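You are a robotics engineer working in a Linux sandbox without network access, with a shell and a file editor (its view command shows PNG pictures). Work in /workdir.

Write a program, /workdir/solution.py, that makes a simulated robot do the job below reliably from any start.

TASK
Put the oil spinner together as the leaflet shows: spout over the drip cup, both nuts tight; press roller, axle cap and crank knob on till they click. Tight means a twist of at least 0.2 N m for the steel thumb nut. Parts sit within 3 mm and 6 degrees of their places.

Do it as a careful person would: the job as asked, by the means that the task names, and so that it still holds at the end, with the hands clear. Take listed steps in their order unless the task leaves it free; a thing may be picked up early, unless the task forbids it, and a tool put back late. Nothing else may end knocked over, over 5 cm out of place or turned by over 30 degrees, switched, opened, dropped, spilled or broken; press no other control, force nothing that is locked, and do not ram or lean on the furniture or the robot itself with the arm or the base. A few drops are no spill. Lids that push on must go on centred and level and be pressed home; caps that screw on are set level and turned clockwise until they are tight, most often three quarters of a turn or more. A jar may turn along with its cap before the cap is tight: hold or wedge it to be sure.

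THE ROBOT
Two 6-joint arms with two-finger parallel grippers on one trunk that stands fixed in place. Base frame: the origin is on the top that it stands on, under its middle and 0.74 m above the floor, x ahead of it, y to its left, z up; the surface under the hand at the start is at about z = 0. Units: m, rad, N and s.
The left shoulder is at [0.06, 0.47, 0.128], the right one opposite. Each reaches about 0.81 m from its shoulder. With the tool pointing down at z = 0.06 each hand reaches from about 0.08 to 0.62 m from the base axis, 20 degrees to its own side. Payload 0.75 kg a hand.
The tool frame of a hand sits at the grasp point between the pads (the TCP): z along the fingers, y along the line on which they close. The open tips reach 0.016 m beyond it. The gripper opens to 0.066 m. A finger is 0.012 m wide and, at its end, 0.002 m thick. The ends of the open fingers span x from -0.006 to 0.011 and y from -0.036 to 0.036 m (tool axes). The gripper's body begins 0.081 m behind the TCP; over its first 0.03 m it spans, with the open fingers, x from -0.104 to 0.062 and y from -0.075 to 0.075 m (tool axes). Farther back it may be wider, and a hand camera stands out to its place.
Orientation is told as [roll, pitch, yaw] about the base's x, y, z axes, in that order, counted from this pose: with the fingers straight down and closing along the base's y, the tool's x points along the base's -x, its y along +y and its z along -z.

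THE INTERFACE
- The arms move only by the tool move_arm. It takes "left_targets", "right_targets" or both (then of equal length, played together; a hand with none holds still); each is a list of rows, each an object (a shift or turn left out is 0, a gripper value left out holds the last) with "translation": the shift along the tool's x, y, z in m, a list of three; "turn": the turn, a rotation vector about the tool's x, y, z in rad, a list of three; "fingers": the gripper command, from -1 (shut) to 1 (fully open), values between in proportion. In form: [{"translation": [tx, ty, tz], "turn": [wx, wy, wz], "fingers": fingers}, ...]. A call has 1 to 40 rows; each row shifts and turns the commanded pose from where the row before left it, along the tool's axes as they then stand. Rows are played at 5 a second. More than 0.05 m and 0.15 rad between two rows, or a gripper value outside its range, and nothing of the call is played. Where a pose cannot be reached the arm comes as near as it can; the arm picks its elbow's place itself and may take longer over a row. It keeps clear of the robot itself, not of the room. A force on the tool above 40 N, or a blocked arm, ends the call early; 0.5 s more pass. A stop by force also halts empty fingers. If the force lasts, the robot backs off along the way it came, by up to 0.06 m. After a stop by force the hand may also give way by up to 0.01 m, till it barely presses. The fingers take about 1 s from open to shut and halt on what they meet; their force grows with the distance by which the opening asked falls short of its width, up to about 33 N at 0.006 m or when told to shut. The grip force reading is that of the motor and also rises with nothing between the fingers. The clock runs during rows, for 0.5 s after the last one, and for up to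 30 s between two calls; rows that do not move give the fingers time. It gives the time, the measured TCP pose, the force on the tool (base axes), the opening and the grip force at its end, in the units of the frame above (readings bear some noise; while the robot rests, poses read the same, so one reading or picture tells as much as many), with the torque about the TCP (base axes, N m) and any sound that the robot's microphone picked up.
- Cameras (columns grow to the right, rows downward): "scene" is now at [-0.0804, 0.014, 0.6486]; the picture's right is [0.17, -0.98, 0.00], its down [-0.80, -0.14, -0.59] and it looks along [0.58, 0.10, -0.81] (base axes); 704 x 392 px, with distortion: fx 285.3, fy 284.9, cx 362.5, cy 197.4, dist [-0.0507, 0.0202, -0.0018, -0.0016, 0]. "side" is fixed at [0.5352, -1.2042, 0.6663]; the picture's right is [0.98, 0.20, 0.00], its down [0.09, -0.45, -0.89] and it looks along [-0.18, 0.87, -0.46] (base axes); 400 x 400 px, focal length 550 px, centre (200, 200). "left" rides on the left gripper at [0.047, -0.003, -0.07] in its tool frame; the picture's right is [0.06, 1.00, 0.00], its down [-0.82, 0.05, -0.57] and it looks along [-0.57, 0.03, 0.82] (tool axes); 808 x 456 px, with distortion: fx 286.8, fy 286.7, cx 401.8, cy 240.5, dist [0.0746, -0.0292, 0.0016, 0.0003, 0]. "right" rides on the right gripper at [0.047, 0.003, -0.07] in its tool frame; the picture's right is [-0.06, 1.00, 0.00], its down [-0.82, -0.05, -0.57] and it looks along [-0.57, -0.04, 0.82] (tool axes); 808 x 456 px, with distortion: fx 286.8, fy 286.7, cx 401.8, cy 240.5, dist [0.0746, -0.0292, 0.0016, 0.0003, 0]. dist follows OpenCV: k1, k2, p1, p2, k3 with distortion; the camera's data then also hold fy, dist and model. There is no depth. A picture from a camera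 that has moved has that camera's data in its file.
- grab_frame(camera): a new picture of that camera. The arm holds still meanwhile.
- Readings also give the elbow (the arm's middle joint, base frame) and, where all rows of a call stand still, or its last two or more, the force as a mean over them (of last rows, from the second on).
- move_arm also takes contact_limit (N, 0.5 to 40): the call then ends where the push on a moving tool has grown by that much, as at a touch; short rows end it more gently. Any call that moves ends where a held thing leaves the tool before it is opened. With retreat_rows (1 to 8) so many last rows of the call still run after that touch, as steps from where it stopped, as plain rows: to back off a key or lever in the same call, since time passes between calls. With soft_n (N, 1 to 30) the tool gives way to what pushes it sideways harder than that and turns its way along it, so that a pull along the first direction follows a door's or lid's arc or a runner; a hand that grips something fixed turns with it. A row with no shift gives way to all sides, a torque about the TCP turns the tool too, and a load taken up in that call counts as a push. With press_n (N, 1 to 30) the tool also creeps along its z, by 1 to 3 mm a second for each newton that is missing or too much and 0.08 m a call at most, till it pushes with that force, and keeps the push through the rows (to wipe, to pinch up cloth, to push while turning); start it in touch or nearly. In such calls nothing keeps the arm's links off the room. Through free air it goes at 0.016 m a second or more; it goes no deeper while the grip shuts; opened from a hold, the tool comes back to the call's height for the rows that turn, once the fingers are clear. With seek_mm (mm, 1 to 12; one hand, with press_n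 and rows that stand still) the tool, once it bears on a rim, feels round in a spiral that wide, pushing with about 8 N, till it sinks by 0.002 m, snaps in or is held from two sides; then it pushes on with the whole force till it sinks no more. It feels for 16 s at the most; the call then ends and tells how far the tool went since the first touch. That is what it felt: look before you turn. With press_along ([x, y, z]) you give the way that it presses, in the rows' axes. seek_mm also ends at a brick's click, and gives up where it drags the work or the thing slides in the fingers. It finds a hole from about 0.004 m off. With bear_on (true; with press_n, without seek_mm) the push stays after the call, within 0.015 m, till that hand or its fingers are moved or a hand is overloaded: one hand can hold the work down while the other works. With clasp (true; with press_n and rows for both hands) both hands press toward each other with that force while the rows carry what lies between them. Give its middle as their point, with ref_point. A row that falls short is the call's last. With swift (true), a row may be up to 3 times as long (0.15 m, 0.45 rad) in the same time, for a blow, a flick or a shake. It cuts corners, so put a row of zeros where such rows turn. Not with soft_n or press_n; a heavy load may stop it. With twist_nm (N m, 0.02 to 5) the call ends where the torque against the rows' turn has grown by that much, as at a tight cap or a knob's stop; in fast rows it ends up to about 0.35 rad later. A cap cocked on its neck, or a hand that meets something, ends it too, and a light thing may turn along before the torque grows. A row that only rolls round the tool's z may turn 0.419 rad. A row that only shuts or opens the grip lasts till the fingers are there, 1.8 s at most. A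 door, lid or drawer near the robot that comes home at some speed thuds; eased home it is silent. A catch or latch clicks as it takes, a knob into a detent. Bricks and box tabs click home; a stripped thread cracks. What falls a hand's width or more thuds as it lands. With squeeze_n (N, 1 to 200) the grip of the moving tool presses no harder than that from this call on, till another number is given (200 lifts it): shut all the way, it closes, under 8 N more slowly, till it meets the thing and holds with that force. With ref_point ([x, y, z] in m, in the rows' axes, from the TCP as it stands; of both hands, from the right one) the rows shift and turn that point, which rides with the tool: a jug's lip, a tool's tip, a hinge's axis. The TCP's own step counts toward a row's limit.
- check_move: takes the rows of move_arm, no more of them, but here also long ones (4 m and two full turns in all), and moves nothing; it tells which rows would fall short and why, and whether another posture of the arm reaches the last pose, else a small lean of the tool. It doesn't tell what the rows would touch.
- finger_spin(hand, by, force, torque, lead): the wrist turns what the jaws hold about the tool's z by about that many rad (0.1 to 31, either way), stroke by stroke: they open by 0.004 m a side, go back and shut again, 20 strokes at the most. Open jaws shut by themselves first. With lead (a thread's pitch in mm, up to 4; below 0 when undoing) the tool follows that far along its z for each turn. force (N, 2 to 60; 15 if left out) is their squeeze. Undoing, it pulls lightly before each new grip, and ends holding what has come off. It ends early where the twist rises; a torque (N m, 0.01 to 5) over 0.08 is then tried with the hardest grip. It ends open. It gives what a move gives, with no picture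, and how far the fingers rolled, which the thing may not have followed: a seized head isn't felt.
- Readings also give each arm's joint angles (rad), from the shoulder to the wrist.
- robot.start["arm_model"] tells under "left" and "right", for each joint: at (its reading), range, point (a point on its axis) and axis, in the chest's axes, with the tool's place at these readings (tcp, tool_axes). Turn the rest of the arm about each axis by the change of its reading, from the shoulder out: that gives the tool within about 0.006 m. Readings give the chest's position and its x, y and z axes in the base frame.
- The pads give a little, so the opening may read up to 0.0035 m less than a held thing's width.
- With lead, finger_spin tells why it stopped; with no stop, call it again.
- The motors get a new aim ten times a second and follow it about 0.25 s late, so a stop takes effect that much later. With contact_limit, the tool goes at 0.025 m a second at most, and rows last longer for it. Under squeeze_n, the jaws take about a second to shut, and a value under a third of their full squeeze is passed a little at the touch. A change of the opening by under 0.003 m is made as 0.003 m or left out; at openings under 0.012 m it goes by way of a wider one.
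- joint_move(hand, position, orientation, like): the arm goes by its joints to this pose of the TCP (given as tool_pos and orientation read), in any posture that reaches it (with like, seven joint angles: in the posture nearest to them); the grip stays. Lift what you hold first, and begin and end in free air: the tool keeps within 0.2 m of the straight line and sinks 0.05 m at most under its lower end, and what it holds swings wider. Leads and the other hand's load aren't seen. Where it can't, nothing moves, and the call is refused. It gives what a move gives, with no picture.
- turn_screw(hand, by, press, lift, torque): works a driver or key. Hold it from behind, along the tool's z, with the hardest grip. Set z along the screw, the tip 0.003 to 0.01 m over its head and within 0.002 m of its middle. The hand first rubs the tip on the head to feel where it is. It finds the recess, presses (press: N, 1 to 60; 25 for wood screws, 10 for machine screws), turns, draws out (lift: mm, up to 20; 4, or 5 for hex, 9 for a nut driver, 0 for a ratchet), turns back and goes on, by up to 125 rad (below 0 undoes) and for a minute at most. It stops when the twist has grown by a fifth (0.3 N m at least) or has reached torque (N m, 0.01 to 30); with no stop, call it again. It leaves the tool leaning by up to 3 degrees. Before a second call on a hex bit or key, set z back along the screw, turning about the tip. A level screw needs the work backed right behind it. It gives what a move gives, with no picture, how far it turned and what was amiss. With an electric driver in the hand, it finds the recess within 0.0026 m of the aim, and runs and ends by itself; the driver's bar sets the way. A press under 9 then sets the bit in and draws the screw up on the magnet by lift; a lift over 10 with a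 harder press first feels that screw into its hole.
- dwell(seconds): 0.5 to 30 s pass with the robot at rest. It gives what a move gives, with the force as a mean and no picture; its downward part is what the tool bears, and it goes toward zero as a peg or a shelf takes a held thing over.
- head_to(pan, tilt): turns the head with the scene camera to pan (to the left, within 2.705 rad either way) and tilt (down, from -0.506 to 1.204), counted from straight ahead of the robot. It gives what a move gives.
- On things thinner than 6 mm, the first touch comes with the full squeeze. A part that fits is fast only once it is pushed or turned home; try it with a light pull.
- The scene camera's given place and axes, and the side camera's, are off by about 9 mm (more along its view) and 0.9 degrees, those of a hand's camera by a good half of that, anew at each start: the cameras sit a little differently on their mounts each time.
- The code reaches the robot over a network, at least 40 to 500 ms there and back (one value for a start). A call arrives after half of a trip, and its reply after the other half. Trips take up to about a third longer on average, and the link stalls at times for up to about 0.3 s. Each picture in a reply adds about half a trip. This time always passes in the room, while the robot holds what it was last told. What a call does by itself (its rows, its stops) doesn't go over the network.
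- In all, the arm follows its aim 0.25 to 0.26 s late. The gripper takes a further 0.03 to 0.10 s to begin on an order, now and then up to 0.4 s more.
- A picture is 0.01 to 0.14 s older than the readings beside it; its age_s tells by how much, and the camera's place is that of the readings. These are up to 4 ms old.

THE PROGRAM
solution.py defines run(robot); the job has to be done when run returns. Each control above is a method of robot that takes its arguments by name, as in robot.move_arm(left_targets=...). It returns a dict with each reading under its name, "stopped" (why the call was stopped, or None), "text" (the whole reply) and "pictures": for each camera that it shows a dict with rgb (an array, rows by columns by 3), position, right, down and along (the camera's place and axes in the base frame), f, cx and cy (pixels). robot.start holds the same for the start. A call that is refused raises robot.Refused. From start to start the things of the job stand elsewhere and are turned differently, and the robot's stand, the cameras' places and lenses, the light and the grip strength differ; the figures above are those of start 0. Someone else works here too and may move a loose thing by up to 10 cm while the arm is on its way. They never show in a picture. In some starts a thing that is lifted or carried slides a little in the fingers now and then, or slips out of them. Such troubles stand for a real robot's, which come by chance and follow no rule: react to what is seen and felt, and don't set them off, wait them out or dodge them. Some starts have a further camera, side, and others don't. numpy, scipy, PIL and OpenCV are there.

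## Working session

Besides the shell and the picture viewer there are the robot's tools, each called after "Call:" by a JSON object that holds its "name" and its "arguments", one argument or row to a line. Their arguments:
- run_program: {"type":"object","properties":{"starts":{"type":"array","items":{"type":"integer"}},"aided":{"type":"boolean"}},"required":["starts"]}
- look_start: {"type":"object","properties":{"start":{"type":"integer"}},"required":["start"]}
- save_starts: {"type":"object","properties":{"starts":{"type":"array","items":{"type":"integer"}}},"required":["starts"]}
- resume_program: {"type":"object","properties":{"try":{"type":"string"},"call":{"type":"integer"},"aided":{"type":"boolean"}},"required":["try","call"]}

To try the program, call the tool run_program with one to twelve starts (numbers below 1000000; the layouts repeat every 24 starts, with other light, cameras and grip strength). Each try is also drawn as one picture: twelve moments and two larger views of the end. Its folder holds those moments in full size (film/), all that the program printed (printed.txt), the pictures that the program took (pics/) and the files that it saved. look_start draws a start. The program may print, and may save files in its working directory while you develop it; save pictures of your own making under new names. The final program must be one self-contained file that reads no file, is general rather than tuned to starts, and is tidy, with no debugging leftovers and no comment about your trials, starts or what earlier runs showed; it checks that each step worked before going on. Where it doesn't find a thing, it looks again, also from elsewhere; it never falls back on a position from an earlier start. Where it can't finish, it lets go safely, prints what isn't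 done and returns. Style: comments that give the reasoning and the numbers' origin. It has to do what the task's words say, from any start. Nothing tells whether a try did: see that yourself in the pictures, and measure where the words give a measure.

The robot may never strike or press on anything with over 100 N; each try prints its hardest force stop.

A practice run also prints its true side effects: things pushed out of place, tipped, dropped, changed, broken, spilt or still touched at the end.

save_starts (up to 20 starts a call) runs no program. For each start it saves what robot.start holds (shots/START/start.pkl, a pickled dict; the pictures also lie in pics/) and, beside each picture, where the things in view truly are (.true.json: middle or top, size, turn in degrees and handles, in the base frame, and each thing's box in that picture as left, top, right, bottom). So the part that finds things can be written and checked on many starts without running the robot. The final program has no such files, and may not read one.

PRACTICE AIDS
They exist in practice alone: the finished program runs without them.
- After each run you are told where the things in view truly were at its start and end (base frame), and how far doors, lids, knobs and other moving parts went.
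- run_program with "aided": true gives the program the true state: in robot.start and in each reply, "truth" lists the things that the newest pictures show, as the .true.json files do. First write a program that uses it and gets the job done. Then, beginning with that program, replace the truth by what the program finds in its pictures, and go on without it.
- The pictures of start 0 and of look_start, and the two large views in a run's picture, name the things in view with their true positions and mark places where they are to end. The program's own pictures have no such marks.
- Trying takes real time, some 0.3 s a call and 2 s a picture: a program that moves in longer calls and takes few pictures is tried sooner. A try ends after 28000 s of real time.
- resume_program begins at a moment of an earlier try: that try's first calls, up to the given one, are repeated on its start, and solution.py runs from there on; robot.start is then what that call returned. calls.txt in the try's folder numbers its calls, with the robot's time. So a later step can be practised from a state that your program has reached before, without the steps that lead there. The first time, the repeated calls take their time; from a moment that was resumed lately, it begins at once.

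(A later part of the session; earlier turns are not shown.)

```bash
cd /workdir; cat src/h_job.py
```

```text
# ---------------------------------------------------------------- the job

@dataclass(eq=False)
class Step:
    """One part's place. Heights are those of its foot, in mm, in the host's frame (the base's if there is none)."""

    part: Part
    x: float
    y: float
    seat: float          # where it comes to rest
    mouth: float         # where it first needs to be centred
    clear: float         # where it is well above what it goes onto
    host: Part = None
    clicks: bool = False
    steepest: float = 90    # degrees of the hand's tilt, beyond which only the pads' corners hold a low part

    @property
    def depth(self):
        return (self.mouth - self.seat) * MM

    @property
    def lift(self):
        return (self.clear - self.seat) * MM


STEPS = [
    Step(BUSH, 0, 0, 66, 101, 121, steepest=15),
    Step(CUP, 0, CUP_RING, 14, 18, 75),
    Step(DRUM, 0, 0, 50, 76, 118),
    Step(BASKET, 0, 0, 76, 101, 145),
    Step(LID, 0, 0, 48.5, 96, 115, BASKET),
    Step(SLEEVE, -POST, 0, 108, 168, 188),
    Step(SLEEVE, POST, 0, 108, 168, 188),
    Step(BAR, 0, 0, 148, 172, 191),
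    Step(NUT, -POST, 0, 165.4, 168, 188),
    Step(NUT, POST, 0, 165.4, 168, 188),
    Step(WHEEL, AXLE, 0, 10, 41, 58, BAR),
    Step(ROLLER, 0, 0, 11, 24, 43, BAR, clicks=True, steepest=30),
    Step(CAP, AXLE, 0, 33, 41, 59, BAR, clicks=True, steepest=30),
    Step(KNOB, CRANK, 0, 11, 25, 45, WHEEL, clicks=True)]

HOVER = 3.5 * MM    # over a pin while the part is centred; heights are known to about 1.5 mm
NEARLY_DOWN = 6.5 * MM    # the arm trails its aim by up to 5 mm; a part that is let go falls the rest
PITCH, BAR_TOP = 1.25 * MM, 158 * MM    # of the studs' thread; where the nuts end
# Twists in N m: of a nut that meets the bar, of a tight one, at which the pads slip on it, and the most to give it.
SNUG, TIGHT, SLIPPING, FIRM = 0.12, 0.21, 0.26, 0.28
WRIST_FRICTION = 0.05                   # N m; what the last joint reads while it turns a loose nut
INSET = 3 * MM                          # from the tool's axis to the middle of the pads
ATTEMPTS = 12


@dataclass(eq=False)
class Load:
    """A part in the fingers. Frames are in the tool's frame."""

    part: Part
    pose: np.ndarray
    shown: np.ndarray = None    # the pose that fits its picture best, which is off a little but shows any slip
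    support: float = 0.0        # of that fit
    view: View = None           # that picture


def slides_of(part):
    """The ways in which the part may move between the pads, in their frame."""
    if part is DRUM:    # a thin, curved wall also rolls and swivels
        roll, lean, swivel, z = grid(span(-4, 4, 1) * DEG, span(-6, 6, 3) * DEG, span(-7, 7, 1) * DEG,
                                     span(-2, 10, 1.5) * MM)
        return shift(z=z) @ spin(X, roll) @ spin(Y, lean) @ spin(Z, swivel)
    most = 51 if part.radius < 20 * MM else 30    # a small part may be cocked by a pin that it has landed on
    lean, x, z = grid(span(-most, most, 3) * DEG, span(-4.5, 4.5, 1.5) * MM, span(-3, 11, 1) * MM)
    return shift(x, 0, z) @ spin(Y, lean)


def likeliest_aim(misses, sight):
    """Where to try a part next, given the places (x, y, height over the pin) where it has landed on its pin.

    It goes on from within about 1.2 mm. From within 3 mm it sinks onto the pin's taper, the deeper the nearer.
    The first aim is least sure along the camera's line of sight.
    """
    steps = span(-6, 6, 0.25) * MM
    places = np.column_stack(grid(steps, steps))
    apart = length(places[:, None] - misses[:, :2])
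    tops = misses[:, Z] + 1.2 * np.clip(3 * MM - apart, 0, 2 * MM)
    stray = len(misses) * tops.var(1) / (0.7 * MM) ** 2 + (tops.mean(1) / (1.5 * MM)) ** 2
    odds = ((1 - 0.8 * np.exp(-(apart / (1.2 * MM)) ** 4)).prod(1) * (1 + stray / 5) ** -3
            / (1 + (length(places - 0.35 * np.outer(places @ sight, sight)) / (2 * MM)) ** 2) ** 2)
    return places[cv2.GaussianBlur(odds.reshape(len(steps), -1), (0, 0), 3).argmax()]


class Job(Bench):
    def __init__(self, robot):
        super().__init__(robot)
        self.failed = []        # tool poses at which something went wrong

    def seat_of(self, step, fitted=None):
        """The part's frame when fitted, in the base's frame."""
        host = next((thing.pose for thing in fitted or self.fitted if thing.part is step.host), EYE)
        return host @ shift(step.x * MM, step.y * MM, step.seat * MM)

    def nearest(self, things, step, seat):
        return min((thing for thing in things if thing.part is step.part), default=None,
                   key=lambda thing: length(thing.middle - (self.base @ seat)[:3, 3]))

    # ------------------------------------------------------------ measuring

    def measure_grip(self, arm, view):
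        """Notes how the part sits in the fingers just after they have shut on it.

        One picture tells the lean of a small part badly, so that is taken over from how it stood on the table.
        The drum's thin wall rights itself between the pads, but the drum is large enough to show its lean.
        """
        held = arm.held
        pad, expected = view.tool @ shift(*pad_of(held.part)), view.tool @ held.pose
        if held.part is DRUM:
            pose = view.best_motion(DRUM.body, expected, pad @ slides_of(DRUM) @ inv(pad))
            found = fit([view], DRUM.body, pose, (2, 1, 5, 0.5, 1, 1), reach=4, expected=expected, pivot=pad)
        else:
            found = fit([view], held.part.body, expected, (0.2, 0.3, 0.5, 1.5, 0.7, 0.5), reach=9, pivot=pad)
        free = fit([view], held.part.body, found.pose, (3, 6, 3, 3, 1, 3), reach=4, pivot=pad)
        note("grip", held.part.name, found.support, found.count, step_of(inv(pad) @ found.pose @ inv(expected) @ pad) / np.repeat([DEG, MM], 3),
             "free", free.support, step_of(inv(pad) @ free.pose @ inv(found.pose) @ pad) / np.repeat([DEG, MM], 3))
        show(view, [(held.part.body, found.pose)])
        held.pose, held.shown = inv(view.tool) @ found.pose, inv(view.tool) @ free.pose
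        held.support, held.view = free.support, view

    def track_load(self, arm, view):
        """Brings the held part's pose up to date if it has slid in the fingers; gives the angle that it turned."""
        held, body = arm.held, arm.held.part.body
        if arm.has_lost_load:
            raise Mishap(f"the {held.part.name} has left the fingers")
        pad, before = view.tool @ shift(*pad_of(held.part)), view.tool @ held.shown
        now = fit([view], body, before, (3, 6, 3, 3, 1, 3), reach=6, pivot=pad)
        if now.support < 0.8 * held.support:
            slid = view.best_motion(body, before, pad @ slides_of(held.part) @ inv(pad))
            other = fit([view], body, slid, (3, 3, 3, 2, 1, 2), reach=4, pivot=pad)
            note("   wide", now.support, other.support, step_of(inv(pad) @ other.pose @ inv(before) @ pad) / np.repeat([DEG, MM], 3))
            now = other if other.support > now.support + 0.12 else now
        points, pixels, normals = view.outline(body, before)
        moved = ((view.project(apply(inv(view.pose) @ now.pose @ inv(before), points)) - pixels) * normals).sum(1)
        # The fit also wanders as light and background change. So the edges that it says have moved are asked.
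        gaps, strengths = held.view.edges_near(pixels, normals, 2)
        telling = (abs(moved) > 1.5) & (strengths > 0.3)
        stayed, went = (view.has_edge(pixels + (gaps + way)[:, None] * normals, normals)[telling].sum()
                        for way in (0, moved))
        note("slip?", held.part.name, now.support, np.sqrt(np.mean(moved ** 2)), step_of(inv(pad) @ now.pose @ inv(before) @ pad) / np.repeat([DEG, MM], 3), arm.opening / MM, "votes", len(points), telling.sum(), stayed, went)
        if telling.mean() < 0.3 or went < 1.5 * stayed + 0.05 * len(points):
            return 0.0
        note("SLIPPED")
        slide = inv(view.tool) @ now.pose @ inv(held.shown)
        held.pose, held.shown, held.support, held.view = slide @ held.pose, slide @ held.shown, now.support, view
        return length(step_of(slide)[:3])

    def measure_wheel(self):
        """The wheel turns freely, so its crank pin is looked for anew."""
        wheel = next(thing for thing in self.fitted if thing.part is WHEEL)
        for _ in range(3):
            seen, others = Thing(WHEEL, self.base @ wheel.pose), self.around(wheel)
            orient(seen, [self.look_closely(seen, WHEEL.mark, EYE[None], others)], others)
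            note("wheel", seen.oriented, step_of(inv(self.base @ wheel.pose) @ seen.pose) / np.repeat([DEG, MM], 3))
            wheel.pose = wheel.pose @ spin(Z, yaw_of(inv(self.base @ wheel.pose) @ seen.pose))
            if seen.oriented:
                break

    def sight_fitted(self, view, step):
        """The latest fitted part as the view shows it: in its seat or higher up its pin. And how much higher."""
        thing = self.fitted[-1]
        self.track_base([view], Body())
        seat, others = self.base @ thing.pose, Body().joined(self.things(thing))
        higher = view.best_motion(step.part.body, seat, shift(z=span(0, step.depth + 10 * MM, 0.5 * MM)), others)
        found, other = (fit([view], step.part.body, pose, (1, 1, 0.01, 0.7, 0.7, 1.5), others, reach=4)
                        for pose in (seat, higher))
        note("   heights", found.support, other.support, (inv(seat) @ found.pose)[Z, 3] / MM, (inv(seat) @ other.pose)[Z, 3] / MM)
        found = other if other.support > found.support + 0.08 else found    # it was felt to go down
        foot = np.zeros((1, 3))
        if step.part is CUP:    # no pin holds it upright, so one side may stand on the ring
            top, foot = seat @ shift(z=CUP.height), ring(CUP.radius, 0, 12)[0]
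            found = max((fit([view], CUP.body, shift(*start) @ seat, (6, 6, 0.01, 2, 2, 2), others, reach, seat, top)
                         for start in ring(1.5 * MM, 0, 6)[0] for reach in (3, 9)), key=lambda found: found.support)
        seen = Thing(step.part, found.pose, thing.merit * merit_of(view, step.part, found, others, LENIENT))
        note("seated", step.part.name, seen.merit, found.support, found.count, step_of(inv(seat) @ found.pose) / np.repeat([DEG, MM], 3))
        show(view, [(step.part.body, found.pose), (self.assembly(thing), self.base)])
        return seen, apply(inv(seat) @ found.pose, foot)[:, Z].max()

    # ------------------------------------------------------------ taking and putting down

    def take(self, thing, move, lift):
        arm, part = move.arm, thing.part
        self.approach(arm, thing.pose @ move.grasp, lift, open_for(part), move.slanted)
        self.measure(thing, arm.look())
        arm.glide(thing.pose @ move.grasp)
        self.measure(thing, arm.look())
        if length(arm.settle(thing.pose @ move.grasp, pad_of(part), 1.5 * MM)) > 4.5 * MM:
            raise Mishap(f"the hand does not get to the {part.name}")
        arm.grip(0, squeeze_n=part.squeeze)
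        self.tumbled.add(part)
        note("gripped", part.name, arm.opening / MM, arm.reading("finger_force"))
        if not max(part.width / 2, part.width - 4) < arm.opening / MM < part.width + 2:
            thing.sure = False
            raise Mishap(f"the fingers did not shut on the {part.name}")
        grip = inv(arm.pose) @ thing.pose
        self.loose.remove(thing)
        arm.held, arm.moves = Load(part, shift(y=-apply(grip @ move.grasp, pad_of(part))[Y]) @ grip), 0
        self.measure_grip(arm, arm.look())
        arm.withdraw()

    def let_go(self, arm):
        arm.grip(open_for(arm.held.part))
        arm.held, arm.moves = None, 0
        arm.withdraw()

    def shed(self, arm):
        """Lets go, just above the table, of a part that sits too askew to be stood up. It will be looked for."""
        part, grip = arm.held.part, DOWNWARD @ arm.held.pose
        lowest = min(apply(grip, part.body.cloud)[:, Z].min(), apply(DOWNWARD, hand_corners(0)[0])[:, Z].min())
        grasps = spin(Z, HEADINGS[:, None]) @ shift(*-apply(grip, part.centre)[:2], 2 * MM - lowest) @ DOWNWARD
        router = Router.for_given(arm, grasps, self.failed)
        stop, grasp, price = router.cheapest_of(router.spots(self.room(), [UPRIGHT]))
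        if not np.isfinite(price):
            raise Mishap(f"no place to put the {part.name} down")
        self.approach(arm, stop.pose @ grasp, stop.lift)
        arm.glide(stop.pose @ grasp, 0.3, free=False)
        self.lose(part, stop.pose[:3, 3])
        self.let_go(arm)

    def set_down(self, arm, target=None):
        """Puts the held part on the table, at the target or wherever it suits."""
        part, router = arm.held.part, Router.for_held(arm, self.failed)
        stop, grasp, price = router.cheapest_of([router.stop(target, self.room())] if target is not None else [])
        if price > 2 * REGRIP:
            stop, grasp, price = router.cheapest_of(router.spots(self.room(), part.rests))
        if not np.isfinite(price):
            self.shed(arm)
            raise Mishap(f"the {part.name} could not be stood up")
        pose = stop.pose @ grasp @ arm.held.pose
        self.approach(arm, pose @ inv(arm.held.pose), stop.lift)
        if self.track_load(arm, arm.look()) > 2 * DEG:    # the hand has to lean otherwise, and may then meet the table
            return self.set_down(arm, pose)
        arm.glide(shift(z=4 * MM) @ pose @ inv(arm.held.pose))
        arm.glide(shift(z=-1.5 * MM) @ pose @ inv(arm.held.pose), 0.2, free=False)
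        self.loose.append(Thing(part, pose))
        self.let_go(arm)
        self.measure(self.loose[-1], arm.look())
        return self.loose[-1]

    def ease_out(self, thing):
        """Lifts a thing on its side to a better place if it lies too near something for the usual grips."""
        room, router = self.room(thing).above(thing.bottom), Router.for_loose(self.arms, thing, self.failed)
        usual = router.cheapest_of([router.stop(thing.pose, room)])[2]
        if usual > REGRIP:
            router = Router.for_awkward(self.arms, thing.part, self.failed)
            stop, grasp, price = router.cheapest_of([router.stop(thing.pose, room)])
            note("awkward", thing.part.name, usual, price, tilt_of(thing.pose @ grasp) / DEG, apply(grasp, pad_of(thing.part)) / MM)
            if price < usual - 2:
                arm = self.arms[stop.prices.min((1, 2)).argmin()]
                self.take(thing, Move(arm, grasp, None, final=False, slanted=True), stop.lift)
                return self.set_down(arm)
        return thing

    def bring(self, thing, step):
        """Gets the thing into a hand that can fit it; gives the last move."""
        for _ in range(6):
            if not thing.oriented:
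                self.inspect(thing)
            if thing.lean == LYING:
                thing = self.ease_out(thing)
            room, seat = self.room(thing), self.base @ self.seat_of(step)
            aside, rise = length((thing.pose - seat)[:2, 3]), (thing.pose - seat)[Z, 3]
< truncated lines 268-392 >
...inv(seat()) @ arm.pose @ held.pose) / np.repeat([DEG, MM], 3), arm.reading("contact_force"))
        # A part that binds on its pins is righted and worked down by small moves and twists, under a light push.
        for k, way in enumerate(np.arange(12) * 135 * DEG):
            if part is not DRUM and height() > (NEARLY_DOWN - MM if step.clicks else 3 * MM):
                lean = np.clip(step_of(inv(seat()) @ arm.pose @ held.pose)[:2], -2 * DEG, 2 * DEG)
                middle = (place()[:2] + aside) / 2
                wish = nudge(np.r_[-lean, (-1) ** k * 1.2 * DEG, middle + 2.3 * MM * np.array([np.cos(way), np.sin(way)]),
                                   max(height() - 10 * MM, -2 * MM)])
                arm.glide(seat() @ wish @ inv(held.pose), 0.3, free=False)
                note("JIGGLE", way / DEG, step_of(inv(seat()) @ arm.pose @ held.pose) / np.repeat([DEG, MM], 3), arm.reading("contact_force"))
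        # The fork leaves the spout two degrees either way, and holds it 13 mm up if it lands on a prong.
        for turn in np.array([3, -3, 6, -6, 9, -9]) * DEG:
            if part is DRUM and height() > NEARLY_DOWN:
                note("FORK", turn / DEG)
                arm.glide(tool_at(18 * MM), 0.3, free=False)
                heading = turn
                arm.glide(tool_at(18 * MM), 0.2, free=False)
                arm.glide(tool_at(0), 0.2, free=False)
        if height() > NEARLY_DOWN:
            raise Mishap(f"the {part.name} does not go all the way down")
        if step.clicks:
            self.press(arm, tool_at(0, aside))

    def press(self, arm, home):
        """Aims deeper and deeper below the home pose until the part clicks; the wrist is kept from giving way."""
        wish = home
        while "snap" not in self.link.heard:
            if arm.reading("contact_force")[Z] > 34 or (home - wish)[Z, 3] > 60 * MM or self.link.reply["stopped"]:
                raise Mishap(f"the {arm.held.part.name} does not click")
            righting = nudge(np.r_[0.5 * step_of(home @ inv(arm.pose))[:3], 0, 0, -4 * MM])
            wish = about(apply(wish @ arm.held.pose, (0, 0, 0)), righting) @ wish
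            arm.drive(arm.solve(wish)[0], free=False)
            note("press", (home - wish)[Z, 3] / MM, step_of(inv(home @ arm.held.pose) @ arm.pose @ arm.held.pose) / np.repeat([DEG, MM], 3), arm.reading("contact_force"))
        arm.drive(arm.solve(home)[0], free=False)

    def tighten(self, step, arm=None, tilt=0.0):
        """Screws the latest nut down in strokes: the one that the arm has just set on, or one let go half way."""
        nut, opening = self.fitted[-1], open_for(NUT)
        room, seat = self.room(nut), self.base @ self.seat_of(step)
        if arm is None:
            number, k = divmod(self.wrench_prices(TILTS, room, seat).argmin(), len(TILTS))
            arm, tilt = self.arms[number], TILTS[k]
        grasp, upright = wrench_at(tilt), tilt == 0
        high, low = free_arc(arm, room, seat, grasp)
        if high - low < 0.65:
            raise Mishap("there is no room to turn the nut")

        def hand(heading, rise=0.0, inset=0.0):
            return self.base @ nut.pose @ spin(Z, heading) @ shift(z=rise) @ grasp @ shift(-inset)

        def heading():
            return low - 0.2 + (yaw_of(inv(self.base @ nut.pose) @ arm.pose @ inv(grasp)) - low + 0.2) % (2 * np.pi)

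        def swing(end, rate, rise=0.0, inset=0.0):
            start = heading()
            path = arm.solve(hand(start + eased(int(abs(end - start) / rate) + 2) * (end - start), rise, inset))[0]
            if upright and not rise:    # only the last joint has to move
                path = np.c_[np.tile(arm.angles[:5], (len(path), 1)), path[:, 5]]
            return path

        def turns_left():
            return (nut.pose[Z, 3] - BAR_TOP) / PITCH

        def twist():
            """Only the torque about the tool's own axis is free of the other joints' friction."""
            axis = arm.pose[:3, Z]
            return (-axis @ arm.reading("wrist_torque") - WRIST_FRICTION) / -axis[Z]

        def give_way():
            """The nut centres the shut fingers. If that pulls the hand aside, the base is not where it was thought."""
            aside = (inv(hand(heading())) @ arm.pose)[Y, 3]
            self.base = shift(*0.6 * aside * arm.pose[:2, Y]) @ self.base

        def sight_nut():
            """The strokes of a tilted hand can drag the base along."""
            view, others = arm.look(), Body().joined(self.things(nut))
            seen = weigh(view, Thing(NUT, self.base @ nut.pose), others, 3, height=1)
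            note("   nut", seen.merit, (seen.pose - self.base @ nut.pose)[:3, 3] / MM)
            if seen.merit < 0.7 * CONVINCING:
                raise Mishap("the nut is not to be seen on its stud")
            self.base = shift(*0.7 * (seen.pose - self.base @ nut.pose)[:2, 3]) @ self.base

        def regrip(room_needed, inset=0.0):
            arm.grip(opening)
            if heading() - low < room_needed and upright:
                arm.drive(swing(high, 0.4))
            elif heading() - low < room_needed:
                arm.drive(np.vstack([arm.straight(hand(heading(), 18 * MM)), swing(high, 0.13, 18 * MM)]))
                sight_nut()
                arm.glide(hand(high), 0.3)
            for _ in range(3):
                miss = arm.settle(hand(min(heading(), high), inset=inset), pad_of(SPUN_NUT), 0.7 * MM, 4 * DEG)
                if length(miss) < 3 * MM:
                    break
            else:
                raise Mishap("the hand does not get to the nut")
            arm.grip(0)
            note("   regrip", miss / MM, arm.opening / MM, arm.reading("wrist_torque"))
            if abs(arm.opening / MM - NUT.width) > 3:
                nut.merit /= 2    # it now takes a clearer picture to believe that it is there
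                raise Mishap("the fingers did not shut on the nut")
            give_way()

        def stroke(turn, rise=0.0):
            """Whether the nut has met resistance."""
            start = heading()
            path = swing(max(start - turn, low), 0.4 if upright and turn > 1 and not rise else 0.12, rise)
            stopped = arm.drive(path, free=False, twist_nm=SNUG)["stopped"]
            nut.pose[Z, 3] = max(nut.pose[Z, 3] - (start - heading()) / (2 * np.pi) * PITCH, BAR_TOP)
            note("stroke", start - heading(), turns_left(), (stopped or "")[:50], twist(), arm.reading("wrist_torque"), arm.reading("contact_force"),
                 step_of(inv(hand(heading())) @ arm.pose) / np.repeat([DEG, MM], 3), arm.opening / MM)
            give_way()
            return bool(stopped) or twist() > SNUG

        def wring():
            """Turns on in small steps, over one of the nut's twelve flats at most; gives the greatest twist.

            The pads slip at 0.26 N m or more, and then the nut rolls along them. So it is held in their middle.
            A tilted hand feels the twist badly, but it does feel a corner of the nut push the pads 0.7 mm apart.
            """
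            regrip(0.6, INSET)
            start, most, widths = heading(), 0.0, [arm.opening]
            for turn in span(0.075, 0.6, 0.075):
                stopped = arm.drive(swing(start - turn, 0.1, inset=INSET), free=False)["stopped"]
                note("   wring", start - heading(), twist(), arm.reading("wrist_torque"), arm.reading("contact_force"), step_of(inv(hand(heading(), inset=INSET)) @ arm.pose)[3:] / MM, arm.opening / MM)
                if stopped or arm.opening < widths[0] - 2 * MM:
                    break
                widths.append(arm.opening)
                if min(np.ptp(widths), np.diff(widths).clip(0).sum()) > 0.6 * MM:
                    return max(most, SLIPPING)
                slipping, most = twist() < most + 0.01, max(twist(), most)
                if most > FIRM or (slipping and most > TIGHT + 0.03):
                    break
            return most

        if arm.held:    # the first stroke is made as the nut was carried, pressing lightly for the thread to catch
            grasp, arm.held = spin(Z, -yaw_of(inv(grasp @ arm.held.pose))) @ inv(arm.held.pose), None
            stroke(2 * np.pi, -3 * MM)
            grasp = wrench_at(tilt)
            regrip(0.3)
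        else:
            self.approach(arm, hand(high), step.lift, opening)
            sight_nut()
            arm.glide(hand(high), 0.3)
            regrip(0)
        # The last third of a turn is made in short strokes. The thread may have caught up to two turns late.
        wrings = []
        for _ in range(int(turns_left() * 2 * np.pi / (high - low)) + 40):
            if heading() - low < 0.3:
                regrip(0.3)
            if stroke(max((turns_left() - 0.35) * 2 * np.pi, 0.5)):
                for _ in range(2 if turns_left() < 1 else 0):
                    wrings.append(wring())
                    if wrings[-1] > FIRM or sum(most > TIGHT for most in wrings) > 1:
                        arm.grip(opening)
                        arm.withdraw()
                        return self.follow_base()    # the twist may have turned it
                regrip(0.6)
        raise Mishap("the nut does not get tight")

    def place(self, step):
        """Fetches the step's part and puts it in its place; a nut is screwed down, too."""
        self.recount()
        if step.host is WHEEL:
            self.measure_wheel()
        part, seat = step.part, self.base @ self.seat_of(step)
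        thing = self.nearest(self.loose, step, self.seat_of(step))
        if thing is None:
            raise Mishap(f"the {part.name} is nowhere to be seen")
        aside, rise = length((thing.pose - seat)[:2, 3]), (thing.pose - seat)[Z, 3]
        if part is NUT and aside < 6 * MM and -10 * MM < rise < 1.5 * MM and lean_of(thing.pose) < 10 * DEG:
            self.loose.remove(thing)    # it is on its thread after all, and must not be pulled at
            self.fitted.append(Thing(part, shift(z=rise) @ self.seat_of(step)))
            return self.tighten(step)
        move = self.bring(thing, step)
        arm, heading = move.arm, 0.0
        if part is NUT:
            heading = free_arc(arm, self.room(), seat, wrench_at(tilt_of(move.grasp)))[0] - yaw_of(move.grasp @ DOWNWARD)
        elif part.is_round:
            router = Router.for_held(arm, self.failed)
            _, grasp, price = router.cheapest_of([router.stop(seat, self.room(), step.lift)])
            if not np.isfinite(price):
                raise Mishap(f"the {part.name} cannot be fitted with this grip")
            heading = yaw_of(grasp @ arm.held.pose)
        self.link.heard = ""
        try:
            self.mount(arm, step, heading)
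        except Mishap:
            if arm.errand and arm.has_lost_load:    # it may have dropped onto its pin; the check will tell
                self.fitted.append(Thing(part, self.seat_of(step)))
            raise
        self.fitted.append(Thing(part, self.seat_of(step)))
        if part is NUT:    # its twist is proof enough that it sits
            self.tighten(step, arm, tilt_of(move.grasp))
        else:
            self.let_go(arm)
            self.check(step, arm.look())

    def check(self, step, view=None):
        """Makes sure that the part sits in its place; else it counts as a loose one again."""
        thing, sights = self.fitted[-1], []
        for attempt in range(3):
            if attempt == 1:
                self.follow_base()
            placed = Thing(step.part, self.base @ thing.pose)
            view = view or self.look_closely(placed, step.part.body, EYE[None], self.around(thing))
            sights.append(self.sight_fitted(view, step))
            seen, rise = sights[-1]
            if seen.merit > 0.8 * CONVINCING and rise < 3.5 * MM:    # heights are seen to about 2.5 mm
                break
            view = None
        else:
            note("NOT SEATED")
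            self.fitted.pop()
            seen, rise = max(sights, key=lambda sight: sight[0].merit)
            if seen.merit > CONVINCING:
                self.loose.append(seen)
            self.lose(step.part, seen.middle)
            raise Mishap(f"the {step.part.name} does not sit in its place")
        if step.part is DRUM:
            view = self.look_closely(placed, DRUM.mark, EYE[None], self.around(thing))
            orient(placed, [view], self.around(thing))
            note("drum yaw", placed.oriented, step_of(inv(self.base @ thing.pose) @ placed.pose) / np.repeat([DEG, MM], 3))
            if placed.oriented and abs(yaw_of(inv(self.base) @ placed.pose)) > 12 * DEG:    # beside the fork
                self.fitted.pop()
                self.loose.append(placed)
                raise Mishap("the spout is not over the cup")

    def do(self, step):
        """Does the step, or what is left of it."""
        if len(self.fitted) > STEPS.index(step):
            self.check(step)
            if step.part is NUT:
                self.tighten(step)
            elif step.clicks and "snap" not in self.link.heard:
                self.loose.append(Thing(step.part, self.base @ self.fitted.pop().pose))
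        if len(self.fitted) == STEPS.index(step):
            self.place(step)

    # ------------------------------------------------------------ when things go wrong

    def recount(self):
        """Searches for the parts that are neither fitted nor known to lie somewhere."""
        missing = [step.part for step in STEPS]
        for thing in self.loose + self.fitted:
            missing.remove(thing.part)
        if missing:
            self.search(missing)

    def clear_hands(self):
        """Gets both hands empty and up in the free air."""
        for arm in self.arms:
            if arm.has_lost_load:
                self.lose(arm.held.part, arm.pose[:3, 3])
                arm.held = None
            if arm.errand:
                self.failed.append(arm.errand[0])
                if not arm.held:
                    arm.grip(min(max(arm.opening + 2 * PLAY, 40 * MM), FULL_OPENING))
                arm.withdraw(free=False)
            if arm.held:
                thing = self.set_down(arm)
                thing.oriented = thing.part.mark is None
        if self.base is not None:
            self.go_home()

    def persist(self, action, *arguments):
        """Whether the action has worked in the end. After a mishap it begins anew with clear hands."""
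        for attempt in range(ATTEMPTS):
            try:
                if attempt:
                    self.clear_hands()
                if attempt and self.head is not None:
                    self.follow_base()
                action(*arguments)
                return True
            except (Mishap, ValueError, LookupError) as trouble:    # the last two from a picture that shows nothing
                print(f"Trouble: {trouble}.")
                note("MISHAP", trouble, "" if isinstance(trouble, Mishap) else traceback.format_exc())
        return False
```

```bash
cd /workdir; cat src/f_plan.py
```

```text
# ---------------------------------------------------------------- room to move

class Hull:
    """A convex piece of the hand or its load, in the tool's frame."""

    def __init__(self, corners):
        self.corners = corners
        self.planes = np.unique(ConvexHull(corners).equations.round(6), axis=0).astype(np.float32)

    @classmethod
    def tapered(cls, *sections):
        """From cross-sections (z, x from, x to, y from, y to), in mm."""
        return cls(np.array([(x, y, z) for z, *sides in sections for x, y in box(*sides)]) * MM)

    @classmethod
    def round_load(cls, part, grip):
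        """An upright prism round a part, which sits at grip in the tool's frame."""
        plan = part.body.cloud[:, :2]
        plan = np.unique(plan[(plan @ ring(1, 0, 16)[0][:, :2].T).argmax(0)], axis=0)
        return cls(apply(grip, np.vstack([np.c_[plan, np.full(len(plan), z)] for z in (0, part.height)])))

    def distance(self, points):
        return (points @ self.planes[:, :3].T + self.planes[:, 3]).max(-1)


# From the gripper's given sizes and its pictures. A finger's y counts outwards from its pad.
FINGERTIP = Hull.tapered((15.5, -2, 11.5, 0, 2.5), (-32, -22, 22, 0, 24))
FINGER_ROOT = Hull.tapered((-32, -22, 22, 0, 24), (-48, -28, 40, 0, 42), (-81, -38, 55, 0, 42))
GRIPPER = [Hull.tapered((-81, -45, 62, -75, 75), (-125, -45, 62, -75, 75)),       # rail
           Hull.tapered((-81, -104, -30, -30, 30), (-150, -104, -30, -30, 30)),   # the bracket beside it
           Hull.tapered((-125, -45, 45, -45, 45), (-240, -45, 45, -45, 45))]      # wrist
FOREARM_RADIUS = 40 * MM
FAR_ENOUGH = 30 * MM    # gaps are not told apart beyond this
SLIM = 4 * MM           # the fingertips' place is known that much better than the rest of the hand's

# The robot's own standing parts, measured in the pictures: the mast, which leans back, and the arms' feet.
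# An arm keeps well off its own foot, so the feet are taken to be nearly as wide as the plates under them.
ROBOT = Body(Tube(52, 0, 85), Tube(32, 60, 400, turn=spin(Y, -20 * DEG), at=(20, 0, 0)),
             *[Tube(*sizes, at=(60, y, 0), foot=foot) for y in (-470, 470)
               for *sizes, foot in ((92, 0, 90, 105), (55, 90, 170, 55))])


def hand_gap(poses, opening, points, load=None):
    """The least distance from the hand, and its load, to any of the points, for each tool pose."""
    hulls = [FINGERTIP, FINGER_ROOT, *GRIPPER] + ([load] if load else [])
    corners = np.vstack([hull.corners for hull in hulls] + [(0, -0.075, 0)])
    low, high = corners.min(0) - FAR_ENOUGH, corners.max(0) + FAR_ENOUGH
    gaps = np.full(len(poses), FAR_ENOUGH)
    for first in range(0, len(poses), 32):
        some = poses[first:first + 32]
        bounds = apply(some, corners).reshape(-1, 3)
        near = points[((points > bounds.min(0) - FAR_ENOUGH) & (points < bounds.max(0) + FAR_ENOUGH)).all(1)]
        local = apply(inv(some), near).astype(np.float32)
        inside = ((local > low) & (local < high)).all(-1)
        local = local[inside]
        mirrored = np.c_[local[:, X], abs(local[:, Y]) - np.float32(opening / 2), local[:, Z]]
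        distances = np.full(inside.shape, FAR_ENOUGH)
        distances[inside] = np.min([FINGERTIP.distance(mirrored) + SLIM, FINGER_ROOT.distance(mirrored)]
                                   + [hull.distance(local) for hull in hulls[2:]], axis=0)
        gaps[first:first + 32] = distances.min(1, initial=FAR_ENOUGH)
    return gaps


def hand_corners(opening, load=None):
    """The corners of the fingertips, and those of all the rest."""
    tips, roots = (np.vstack([(hull.corners + [0, opening / 2, 0]) * [1, side, 1] for side in (-1, 1)])
                   for hull in (FINGERTIP, FINGER_ROOT))
    return tips, np.vstack([roots] + [hull.corners for hull in GRIPPER + ([load] if load else [])])


class Room:
    """What the hands have to keep clear of: points on things, the table and the wall behind the leaflet."""

    def __init__(self, points, wall, floor=0.0):
        self.points, self.wall, self.floor = points, wall, floor

    def above(self, floor):
        """The room for a hand that takes something from that level as it would from the table."""
        return Room(self.points[self.points[:, Z] > floor + 2 * MM], self.wall, floor)

    @cached_property
    def plan(self):
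        return cKDTree(self.points[self.points[:, Z] < 0.15, :2])

    def gap(self, arm, angles, opening, load=None):
        """The distance to things and the wall, and the height of the lowest corner, for each set of angles."""
        elbow, wrist, tool = (arm.root @ pose for pose in links(angles + arm.zeros))
        tips, rest = (apply(tool, corners) for corners in hand_corners(opening, load))
        gaps = np.minimum(hand_gap(tool, opening, self.points, load),
                          self.wall - np.maximum(tips[..., X].max(1), rest[..., X].max(1)))
        forearm = np.linspace(elbow[:, :3, 3], wrist[:, :3, 3], 8)[2:]
        gaps = np.minimum(gaps, self.tall_tree.query(forearm, distance_upper_bound=0.08)[0].min(0) - FOREARM_RADIUS)
        return gaps, np.minimum(tips[..., Z].min(1) + SLIM, rest[..., Z].min(1))

    @cached_property
    def tall_tree(self):
        return cKDTree(self.points[self.points[:, Z] > 0.08])

    def way(self, arm, goal, opening, load=None):
        """Stations (joint angles) of a short, free way to the goal, or None."""
        ends = np.array([arm.angles, goal])
        end_places = arm.pose_at(ends)[:, :3, 3]

        def leeway(angles):
            gaps, heights = self.gap(arm, angles, opening, load)
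            return np.minimum(gaps, heights / 3)    # well above the table, where a small part may lie unseen

        def detours(end):
            pose = arm.pose_at(end)
            inward = unit((arm.root[:3, 3] - pose[:3, 3]) * [1, 1, 0])
            rise, pull = grid([0, 0.03, 0.06, 0.1, 0.15, 0.2], [0, 0.04, 0.09, 0.16])
            angles, spare = arm.solve(shift(pull * inward[X], pull * inward[Y], rise) @ pose)
            return [end] + list(angles[1:][spare[1:] > 0])

        def travel(start, end):
            return length((end - start) * [0.4, 0.4, 0.3, 0.15, 0.15, 0.08])

        def free(start, end):
            key = start.tobytes() + end.tobytes()
            if key not in known:
                angles = np.linspace(start, end, int(travel(start, end) / 0.012) + 2)
                # The arm trails its path by up to 10 mm; near the ends it goes slowly and may pass closer.
                from_ends = length(arm.pose_at(angles)[:, None, :3, 3] - end_places)
                known[key] = (leeway(angles) >= np.minimum((at_ends - 2 * MM + 0.1 * from_ends).min(1), 18 * MM)).all()
            return known[key]

        def shortened(stations):
            if len(stations) == 1:
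                return stations
            farthest = max((k for k in range(2, len(stations)) if free(stations[0], stations[k])), default=1)
            return stations[:1] + shortened(stations[farthest:])

        known, at_ends = {}, leeway(ends)
        ways = [(ends[0], up, down, ends[1]) for up in detours(ends[0]) for down in detours(ends[1])]
        for stations in sorted(ways, key=lambda way: sum(map(travel, way, way[1:]))):
            if free(*stations[:2]) and free(*stations[2:]) and free(*stations[1:3]):
                return [stations[0]] + [b for a, b in zip(stations, stations[1:]) if travel(a, b) > 0]
        # Out of a tight corner, branches are grown from both ends by random steps, rather up than down.
        trees = [[ends[0]]], [[ends[1]]]
        for side in (0, 1) * 500:
            branch = trees[side][RANDOM.integers(len(trees[side]))]
            pose, step = arm.pose_at(branch[-1]), RANDOM.normal([0, 0, 0, 0, 0, 0.04], np.repeat([8 * DEG, 0.06], 3))
            station, spare = arm.solve(about(pose[:3, 3], nudge(step)) @ pose)
            if spare > 0 and free(branch[-1], station):
                trees[side].append(branch + [station])
                other = min(trees[1 - side], key=lambda other: travel(other[-1], station))
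                out, back = (other, trees[side][-1]) if side else (trees[side][-1], other)
                if free(out[-1], back[-1]):
                    note("GROWN", len(trees[0]), len(trees[1]), len(out), len(back))
                    return shortened(out + back[::-1])
        return None


# ---------------------------------------------------------------- grips and routes

TILTS = np.array([-40, -30, -20, -10, 0, 8, 15, 22, 30, 37, 45, 55]) * DEG   # positive lowers the camera's side
SIDE_TILTS = np.r_[70:181:15, 195:311:15] * DEG
PLAY = 7 * MM       # between each open pad and the part
# Between the hand and other things; the smaller ones if nothing else goes. The hulls are some 5 mm oversize.
LEAST_GAPS = np.array([6, 2, -4]) * MM
REGRIP = 10.0       # the price of setting a part down and taking it again; the other prices count against it


def open_for(part):
    return min(part.width * MM + 2 * PLAY, FULL_OPENING)


def pad_of(part):
    """The point of the tool that comes to lie between the pads on the part: 4 mm up from the fingertips."""
    return np.array([part.pad, 0, 11.5]) * MM


def lift_for(part):
    """From the grip up to where the fingertips are well above the part."""
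    return max(part.height - part.floor * MM + 35 * MM, 55 * MM)


def tilt_of(tools):
    return np.arctan2(-tools[..., Z, X], -tools[..., Z, Z]).round(6)


def grasps_of(part, tilts, heights=None):
    """Tool frames in the part's frame, grips by tilts, and which of them the part's own shape allows."""
    hands = spin(Y, -tilts) @ DOWNWARD @ shift(*-pad_of(part))
    tips = apply(hands, FINGERTIP.corners[FINGERTIP.corners[:, Z] > 0])[..., Z]
    if heights is None:
        heights = np.select([np.cos(tilts) > 0.5, np.cos(tilts) < -0.5],
                            [part.floor * MM - tips.min(1), part.height - part.floor * MM - tips.max(1)], part.height / 2)
    x, y, heading = np.array(part.grips).T
    grasps = (shift(x * MM, y * MM) @ spin(Z, heading))[:, None] @ shift(z=heights) @ hands
    allowed = hand_gap(grasps.reshape(-1, 4, 4), open_for(part), part.body.cloud) > SLIM + 0.5 * MM
    return grasps, allowed.reshape(grasps.shape[:2])


def wrench_at(tilt):
    """The tool in the frame of a nut that it spins."""
    return grasps_of(SPUN_NUT, np.array([tilt]))[0][0, 0]


@dataclass
class Move:
    arm: Arm
    grasp: np.ndarray    # the tool in the part's frame as it is taken
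    target: np.ndarray   # where the part is brought
    final: bool
    slanted: bool = False


@dataclass
class Stop:
    """A place where a part is taken or put down, with a price for each arm, grip and tilt."""

    pose: np.ndarray
    lift: float          # how far the hand goes up and down there
    room: Room
    prices: np.ndarray
    checked: np.ndarray  # for each arm, whether nearness is in the prices yet


class Router:
    """Finds the cheapest chain of grips that takes a part from where it lies to its goal.

    Prices are for lean, stretch and nearness to other things, and for being like a tool pose that has failed.
    A move costs the prices at both its ends. Nearness is slow to work out, so it is added only where it counts.
    """

    def __init__(self, arms, part, grasps, allowed, failed, least_gap, slack=0.0, slanted=False):
        self.arms, self.part, self.grasps, self.allowed, self.failed = arms, part, grasps, allowed, failed
        self.least_gap, self.slanted = least_gap, slanted
        self.slack = slack    # how much nearer to the table than planned a hand may be once it holds the part

    @classmethod
    def for_loose(cls, arms, thing, failed, least_gap=LEAST_GAPS[0]):
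        tilts = np.r_[TILTS, SIDE_TILTS] if thing.lean else TILTS
        return cls(arms, thing.part, *grasps_of(thing.part, tilts), failed, least_gap)

    @classmethod
    def for_awkward(cls, arms, part, failed):
        """For a part on its side: grips at any tilt and out to its ends, with the way in along the fingers."""
        tilts, heights = grid(np.arange(0, 360, 4) * DEG, span(5 * MM, part.height - 5 * MM, 7 * MM))
        return cls(arms, part, *grasps_of(part, tilts, heights), failed, LEAST_GAPS[-1], slanted=True)

    @classmethod
    def for_given(cls, arm, grasps, failed):
        return cls([arm], arm.held.part, grasps, np.ones(grasps.shape[:2], bool), failed, LEAST_GAPS[-1], 3 * MM)

    @classmethod
    def for_held(cls, arm, failed):
        """The grip is given, but a round part may still be put down at any heading."""
        headings = HEADINGS if arm.held.part.is_round else HEADINGS[:1]
        return cls.for_given(arm, (spin(Z, headings) @ inv(arm.held.pose))[:, None], failed)

    def stop(self, pose, room, lift=None, extra=0.0):
        lift = lift or lift_for(self.part)
        tools = pose @ self.grasps
        usable = self.allowed & (abs(tools[..., Z, Y]) < 0.5) & (tools[..., Z, Z] < -0.45)
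        tools, prices = tools[usable], np.full((len(self.arms),) + usable.shape, np.inf)
        tilt, roll = tilt_of(tools) / DEG, np.arcsin(tools[:, Z, Y]) / DEG
        tips, rest = (apply(tools, corners)[..., Z].min(1) - room.floor + self.slack
                      for corners in hand_corners(open_for(self.part)))
        common = (0.025 * abs(tilt) + 0.05 * np.maximum(-tilt, 0) + 0.3 * np.maximum(abs(roll) - 7, 0)
                  + np.where((tips > 0.3 * MM) & (rest > 6 * MM), 0, np.inf))
        for other in self.failed:
            alike = np.einsum("nij,ij->n", tools[:, :3, :3], other[:3, :3]) > 1 + 2 * np.cos(26 * DEG)
            common += 6 * (alike & (length(tools[:, :3, 3] - other[:3, 3]) < 30 * MM))
        for arm, own in zip(self.arms, prices):
            (angles, spare), spare_above = arm.solve(tools), arm.solve(raised(tools, lift, self.slanted))[1]
            spare = np.minimum(spare, spare_above)
            price = 0.5 * angles[:, 3] ** 2 + 0.15 * angles[:, 5] ** 2 + np.maximum(2 - spare / SUPPLE, 0) ** 2
            own[usable] = np.where(spare > 0, common + price, np.inf)
        return Stop(pose, lift, room, prices + extra, np.zeros(len(self.arms), bool))

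    def check(self, stop, number):
        """Raises an arm's prices by how near its open hand comes to other things on its way down."""
        arm, usable = self.arms[number], np.isfinite(stop.prices[number])
        gaps = np.full(usable.sum(), FAR_ENOUGH)
        for rise in span(0, stop.lift, 35 * MM):
            left = gaps > self.least_gap
            if left.any():
                angles = arm.solve(raised(stop.pose @ self.grasps[usable][left], rise, self.slanted))[0]
                gaps[left] = np.minimum(gaps[left], stop.room.gap(arm, angles, open_for(self.part))[0])
        prices = 4 * np.maximum((22 * MM - gaps) / (16 * MM), 0) ** 2 + 3 * np.maximum(3 - gaps / MM, 0)
        stop.prices[number][usable] += np.where(gaps > self.least_gap, prices, np.inf)
        stop.checked[number] = True

    def cheapest_of(self, stops):
        """The stop, the grasp and the price that are best for a single taking or putting down."""
        while stops:
            stop = min(stops, key=lambda stop: stop.prices.min() + 0.5 * (not stop.checked.all()))
            arm, grip, tilt = np.unravel_index(stop.prices.argmin(), stop.prices.shape)
            if stop.checked[arm] or not np.isfinite(stop.prices.min()):
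                return stop, self.grasps[grip, tilt], stop.prices.min()
            self.check(stop, arm)
        return None, None, np.inf

    def spots(self, room, leans):
        """Stops at free places on the table, the roomier the cheaper."""
        part, found = self.part, []
        x, y = grid(span(0.09, 0.45, 0.03), span(-0.39, 0.39, 0.03))
        for lean in leans:
            plan = apply(part.resting(lean), part.body.cloud)[:, :2]
            plan = plan[ConvexHull(plan).vertices]
            plan = np.vstack([np.linspace(a, b, 1 + int(length(b - a) / 0.02), endpoint=False)
                              for a, b in zip(plan, np.roll(plan, 1, 0))] + [(0, 0)])
            yaws = HEADINGS[:1] if part.is_round and lean != LYING else HEADINGS[::2]
            for yaw in yaws:
                stands = shift(x, y) @ spin(Z, yaw)
                free = room.plan.query(apply(stands, np.c_[plan, np.zeros(len(plan))])[..., :2])[0].min(1)
                price = 30 * np.maximum(0.07 - free, 0)
                chosen, apart = [], 0.04 if len(yaws) == 1 else 0.08
                for k in np.argsort(price + 0.1 * abs(y)):
                    if free[k] > 18 * MM and all(np.hypot(x[k] - x[j], y[k] - y[j]) > apart for j in chosen):
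                        chosen.append(k)
                found += [self.stop(stands[k] @ part.resting(lean), room, extra=price[k]) for k in chosen]
        return found

    def first_move(self, start, goal, direct=True):
        """The first move of the cheapest chain, or None. Without direct the chain has a stop on the table."""
        stops = [start, goal]
        chain, total = self.cheapest_chain(stops, 1) if direct else (None, np.inf)
        if total > REGRIP + 2:
            lean = round(lean_of(start.pose) / LYING) * LYING
            stops += self.spots(goal.room, {*self.part.rests, lean} if lean else [UPRIGHT])
            other, other_total = self.cheapest_chain(stops, 3 + (lean == UPTURNED))
            chain, total = (other, other_total) if other_total < total else (chain, total)
        if chain is None:
            return None
        arm, kind, stop = chain[0]
        grip, tilt = ((start.prices[arm, :, kind].argmin(), kind) if self.part.is_round
                      else np.unravel_index(kind, self.allowed.shape))
        note("chain", self.part.name, total, [(self.arms[a].side, k) for a, k, _ in chain])
        return Move(self.arms[arm], self.grasps[grip, tilt], stops[stop].pose, stop == 1)

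    def cheapest_chain(self, stops, most):
        """The cheapest chain from the first stop to the second, as [(arm, kind of grasp, stop)], and its price.

        It has one move if most is 1, else from two up to most.
        """
        while True:
            # A round part may be put down at another heading, so only the tilt has to match at both ends.
            prices = np.array([(stop.prices.min(1) if self.part.is_round else stop.prices.reshape(len(self.arms), -1))
                               + 0.5 * ~stop.checked[:, None] for stop in stops]).reshape(len(stops), -1)
            reached, history, best = np.r_[0, np.full(len(stops) - 1, np.inf)], [], (np.inf, 0)
            for count in range(1, most + 1):
                taken = reached[:, None] + prices
                put = taken.min(0) + prices
                history.append((taken.argmin(0), put.argmin(1)))
                reached = put.min(1)
                if (count > 1 or most == 1) and reached[1] < best[0]:
                    best = (reached[1], count)
                reached[:2] = np.inf
                reached += REGRIP
            if best[1] == 0:
                return None, np.inf
            chain, stop, unchecked = [], 1, set()
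            for source, way in history[best[1] - 1::-1]:
                arm, kind = divmod(way[stop], prices.shape[1] // len(self.arms))
                chain.insert(0, (arm, kind, stop))
                unchecked |= {(end, arm) for end in (stop, source[way[stop]]) if not stops[end].checked[arm]}
                stop = source[way[stop]]
            if not unchecked:
                return chain, best[0]
            for stop, arm in unchecked:
                self.check(stops[stop], arm)


def free_arc(arm, room, axis, grasp):
    """The widest range of headings (high, low) through which the open hand can go round a nut at that grasp."""
    headings = np.arange(0, 720, 4) * DEG
    angles, spare = arm.solve(axis @ spin(Z, headings) @ grasp)
    usable = (spare > 0) & (abs(angles[:, 3]) < 1.3) & (abs(angles[:, 5]) < 2.7)
    usable[:90][usable[:90]] = usable[90:][usable[90:]] = room.gap(arm, angles[:90][usable[:90]], open_for(NUT))[0] > 9 * MM
    for least in np.array([1, 0.75, 0.5, 0.25]) * SUPPLE:    # the arm stretches further only to make up a radian
        widest = max(np.split(np.arange(len(headings)), np.flatnonzero(~usable | (spare < least))), key=len)
        if len(widest) > 15:
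            break
    return (headings[widest[-1]], headings[widest[1]]) if len(widest) > 1 else (0.0, 0.0)
```

```bash
cd /workdir; sed -n 262,395p src/h_job.py
```

```text
            if not thing.oriented:
                self.inspect(thing)
            if thing.lean == LYING:
                thing = self.ease_out(thing)
            room, seat = self.room(thing), self.base @ self.seat_of(step)
            aside, rise = length((thing.pose - seat)[:2, 3]), (thing.pose - seat)[Z, 3]
            lift = max(lift_for(step.part), step.lift - rise) if aside < 5 * MM else None
            for least_gap in LEAST_GAPS:
                router = Router.for_loose(self.arms, thing, self.failed, least_gap)
                grazing = tilt_of(thing.pose @ router.grasps) > 50 * DEG    # the camera then tells distances badly
                start = router.stop(thing.pose, room.above(thing.bottom), lift, 4.0 * grazing)
                move = router.first_move(start, self.goal_for(router, step, room, seat), direct=not thing.askew)
                if move:
                    break
            else:
                break
            note("move", thing.part.name, move.arm.side, move.final, tilt_of(thing.pose @ move.grasp) / DEG)
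            self.take(thing, move, start.lift)
            if move.final:
                return move
            thing = self.set_down(move.arm, move.target)
        raise Mishap(f"no grip takes the {thing.part.name} to its place")

    def goal_for(self, router, step, room, seat):
        """The router's stop at the step's place."""
        tilts = tilt_of(router.grasps[0])
        extra = self.wrench_prices(tilts, room, seat)[:, None] if step.part is NUT else 0.0
        return router.stop(seat, room, step.lift, extra + 0.6 * np.maximum(tilts / DEG - step.steepest, 0))

    def wrench_prices(self, tilts, room, seat):
        """For each arm and tilt, a price for the strokes that a nut takes. An upright hand only has to roll."""
        arcs = np.array([[-np.diff(free_arc(arm, room, seat, wrench_at(tilt)))[0] if 0 <= tilt < 50 * DEG else 0.0
                          for tilt in tilts] for arm in self.arms])
        prices = 40 / (arcs + 0.01) + 25 * (tilts != 0)
        return np.where(arcs > 0.7, prices - prices.min(), np.inf)

    def make_way(self):
        """Moves to free places those parts that the growing spinner would box in before their turn comes."""
        self.recount()
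        fitted, waiting = [], list(self.loose)
        for step in STEPS:
            seat = self.seat_of(step, fitted)
            thing = self.nearest(waiting, step, seat)
            if thing:
                waiting.remove(thing)
                spinner = [(BASE, self.base)] + [(other.part.body, self.base @ other.pose) for other in fitted]
                router = Router.for_loose(self.arms, thing, self.failed)
                later = self.room(things=spinner + [(other.part.body, other.pose) for other in waiting])
                price = router.cheapest_of([router.stop(thing.pose, later)])[2]
                note("later", thing.part.name, price)
                if price > 4 and router.cheapest_of([router.stop(thing.pose, self.room(thing))])[2] < price - 1:
                    if not thing.oriented and thing.lean:
                        self.inspect(thing)
                    start = router.stop(thing.pose, self.room(thing))
                    goal = router.stop(self.base @ seat, self.room(things=spinner + self.things(thing)[1:]), step.lift)
                    move = router.first_move(start, goal, direct=False)
                    if move:
                        self.take(thing, move, start.lift)
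                        waiting.append(self.set_down(move.arm, move.target))
                        waiting[-1].oriented = thing.oriented
            fitted.append(Thing(step.part, seat))

    # ------------------------------------------------------------ fitting

    def mount(self, arm, step, heading):
        """Centres the held part over its place and lowers it there."""
        held, part, drift = arm.held, step.part, np.zeros(2)

        def seat():
            return shift(*drift) @ self.base @ self.seat_of(step) @ spin(Z, heading)

        def tool_at(height, aside=(0, 0)):
            return seat() @ shift(*aside, height) @ inv(held.pose)

        def place():
            return (inv(seat()) @ arm.pose @ held.pose)[:3, 3]

        def height():
            return place()[Z]

        def measure():
            """Whether the hand's camera makes out the base past the part.

            What is left of the arm's errors shows as a drift of the spinner round the seat, and is allowed for.
            """
            view = arm.look()
            if self.track_load(arm, view) > 8 * DEG:    # more than the way in was planned for
                raise Mishap(f"the {part.name} has turned in the fingers")
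            screen = Body().joined([(part.body, view.tool @ held.pose)])
            seen = self.track_base([view], screen)
            pivot = self.base @ self.seat_of(step)
            near = fit([view], self.assembly(), self.base, (0.01, 0.01, 0.2, 1.5, 1.5, 1), screen, pivot=pivot)
            drift[:] = (near.pose @ self.seat_of(step) - pivot)[:2, 3] * (near.support > 0.4)
            note("   drift", near.support, near.count, (near.pose @ self.seat_of(step) - pivot)[:3, 3] / MM)
            show(view, [(part.body, view.tool @ held.pose), (self.assembly(), near.pose)])
            note("   off", step_of(inv(seat()) @ view.tool @ held.pose) / np.repeat([DEG, MM], 3))
            return seen

        self.approach(arm, tool_at(0), step.lift)
        if not measure() and self.spot_base():
            raise Mishap("the base has been moved")
        # Aiming 9 mm down the pin presses with some 10 N if the part lands on top, which its grip still bears.
        # A part that has gone on trails that aim by up to 2.5 mm; one that has not stays on the pin's taper.
        entered = max(step.depth - 5.5 * MM, min(step.depth, 4 * MM))
        aside, misses = (0, 0), []
        for _ in range(10):
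            arm.glide(tool_at(step.depth + 2 * HOVER, aside), 0.3)    # a long way down may overshoot by 6 mm
            measure()
            miss = arm.settle(tool_at(step.depth + HOVER, aside), held.pose[:3, 3], 0.7 * MM,
                              (2 if part.is_round else 0.3) * DEG)
            note("settled", length(miss[:2]) / MM, (height() - step.depth) / MM)
            if length(miss[:2]) > 1.3 * MM:    # it has sunk onto the pin on its way
                note("RESETTLE")
                continue
            arm.glide(tool_at(max(step.depth - 9 * MM, -2 * MM), aside), 0.15, free=False)
            note("in", (height() - step.depth) / MM, step_of(inv(seat()) @ arm.pose @ held.pose) / np.repeat([DEG, MM], 3), arm.reading("contact_force"))
            if entered < height() < step.depth - 2.5 * MM:    # on the taper, or only trailing: the same push tells
                aside = place()[:2]
                arm.glide(tool_at(height() - 8 * MM, aside), 0.15, free=False)
                note("in2", (height() - step.depth) / MM, step_of(inv(seat()) @ arm.pose @ held.pose) / np.repeat([DEG, MM], 3), arm.reading("contact_force"))
            if height() < entered:
                break
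            note("BLOCKED")
            misses.append(place() - (0, 0, step.depth))
            arm.glide(tool_at(step.depth + 3 * HOVER, aside), 0.3)
            aside = likeliest_aim(np.array(misses), unit((inv(seat()) @ arm.pose)[:2, X]))
        else:
            raise Mishap(f"the {part.name} does not go onto its pin")
        if step.depth > 8 * MM:
            arm.glide(tool_at(0, aside), 0.2, free=False)
            note("down", step_of(inv(seat()) @ arm.pose @ held.pose) / np.repeat([DEG, MM], 3), arm.reading("contact_force"))
        # A part that binds on its pins is righted and worked down by small moves and twists, under a light push.
        for k, way in enumerate(np.arange(12) * 135 * DEG):
            if part is not DRUM and height() > (NEARLY_DOWN - MM if step.clicks else 3 * MM):
```

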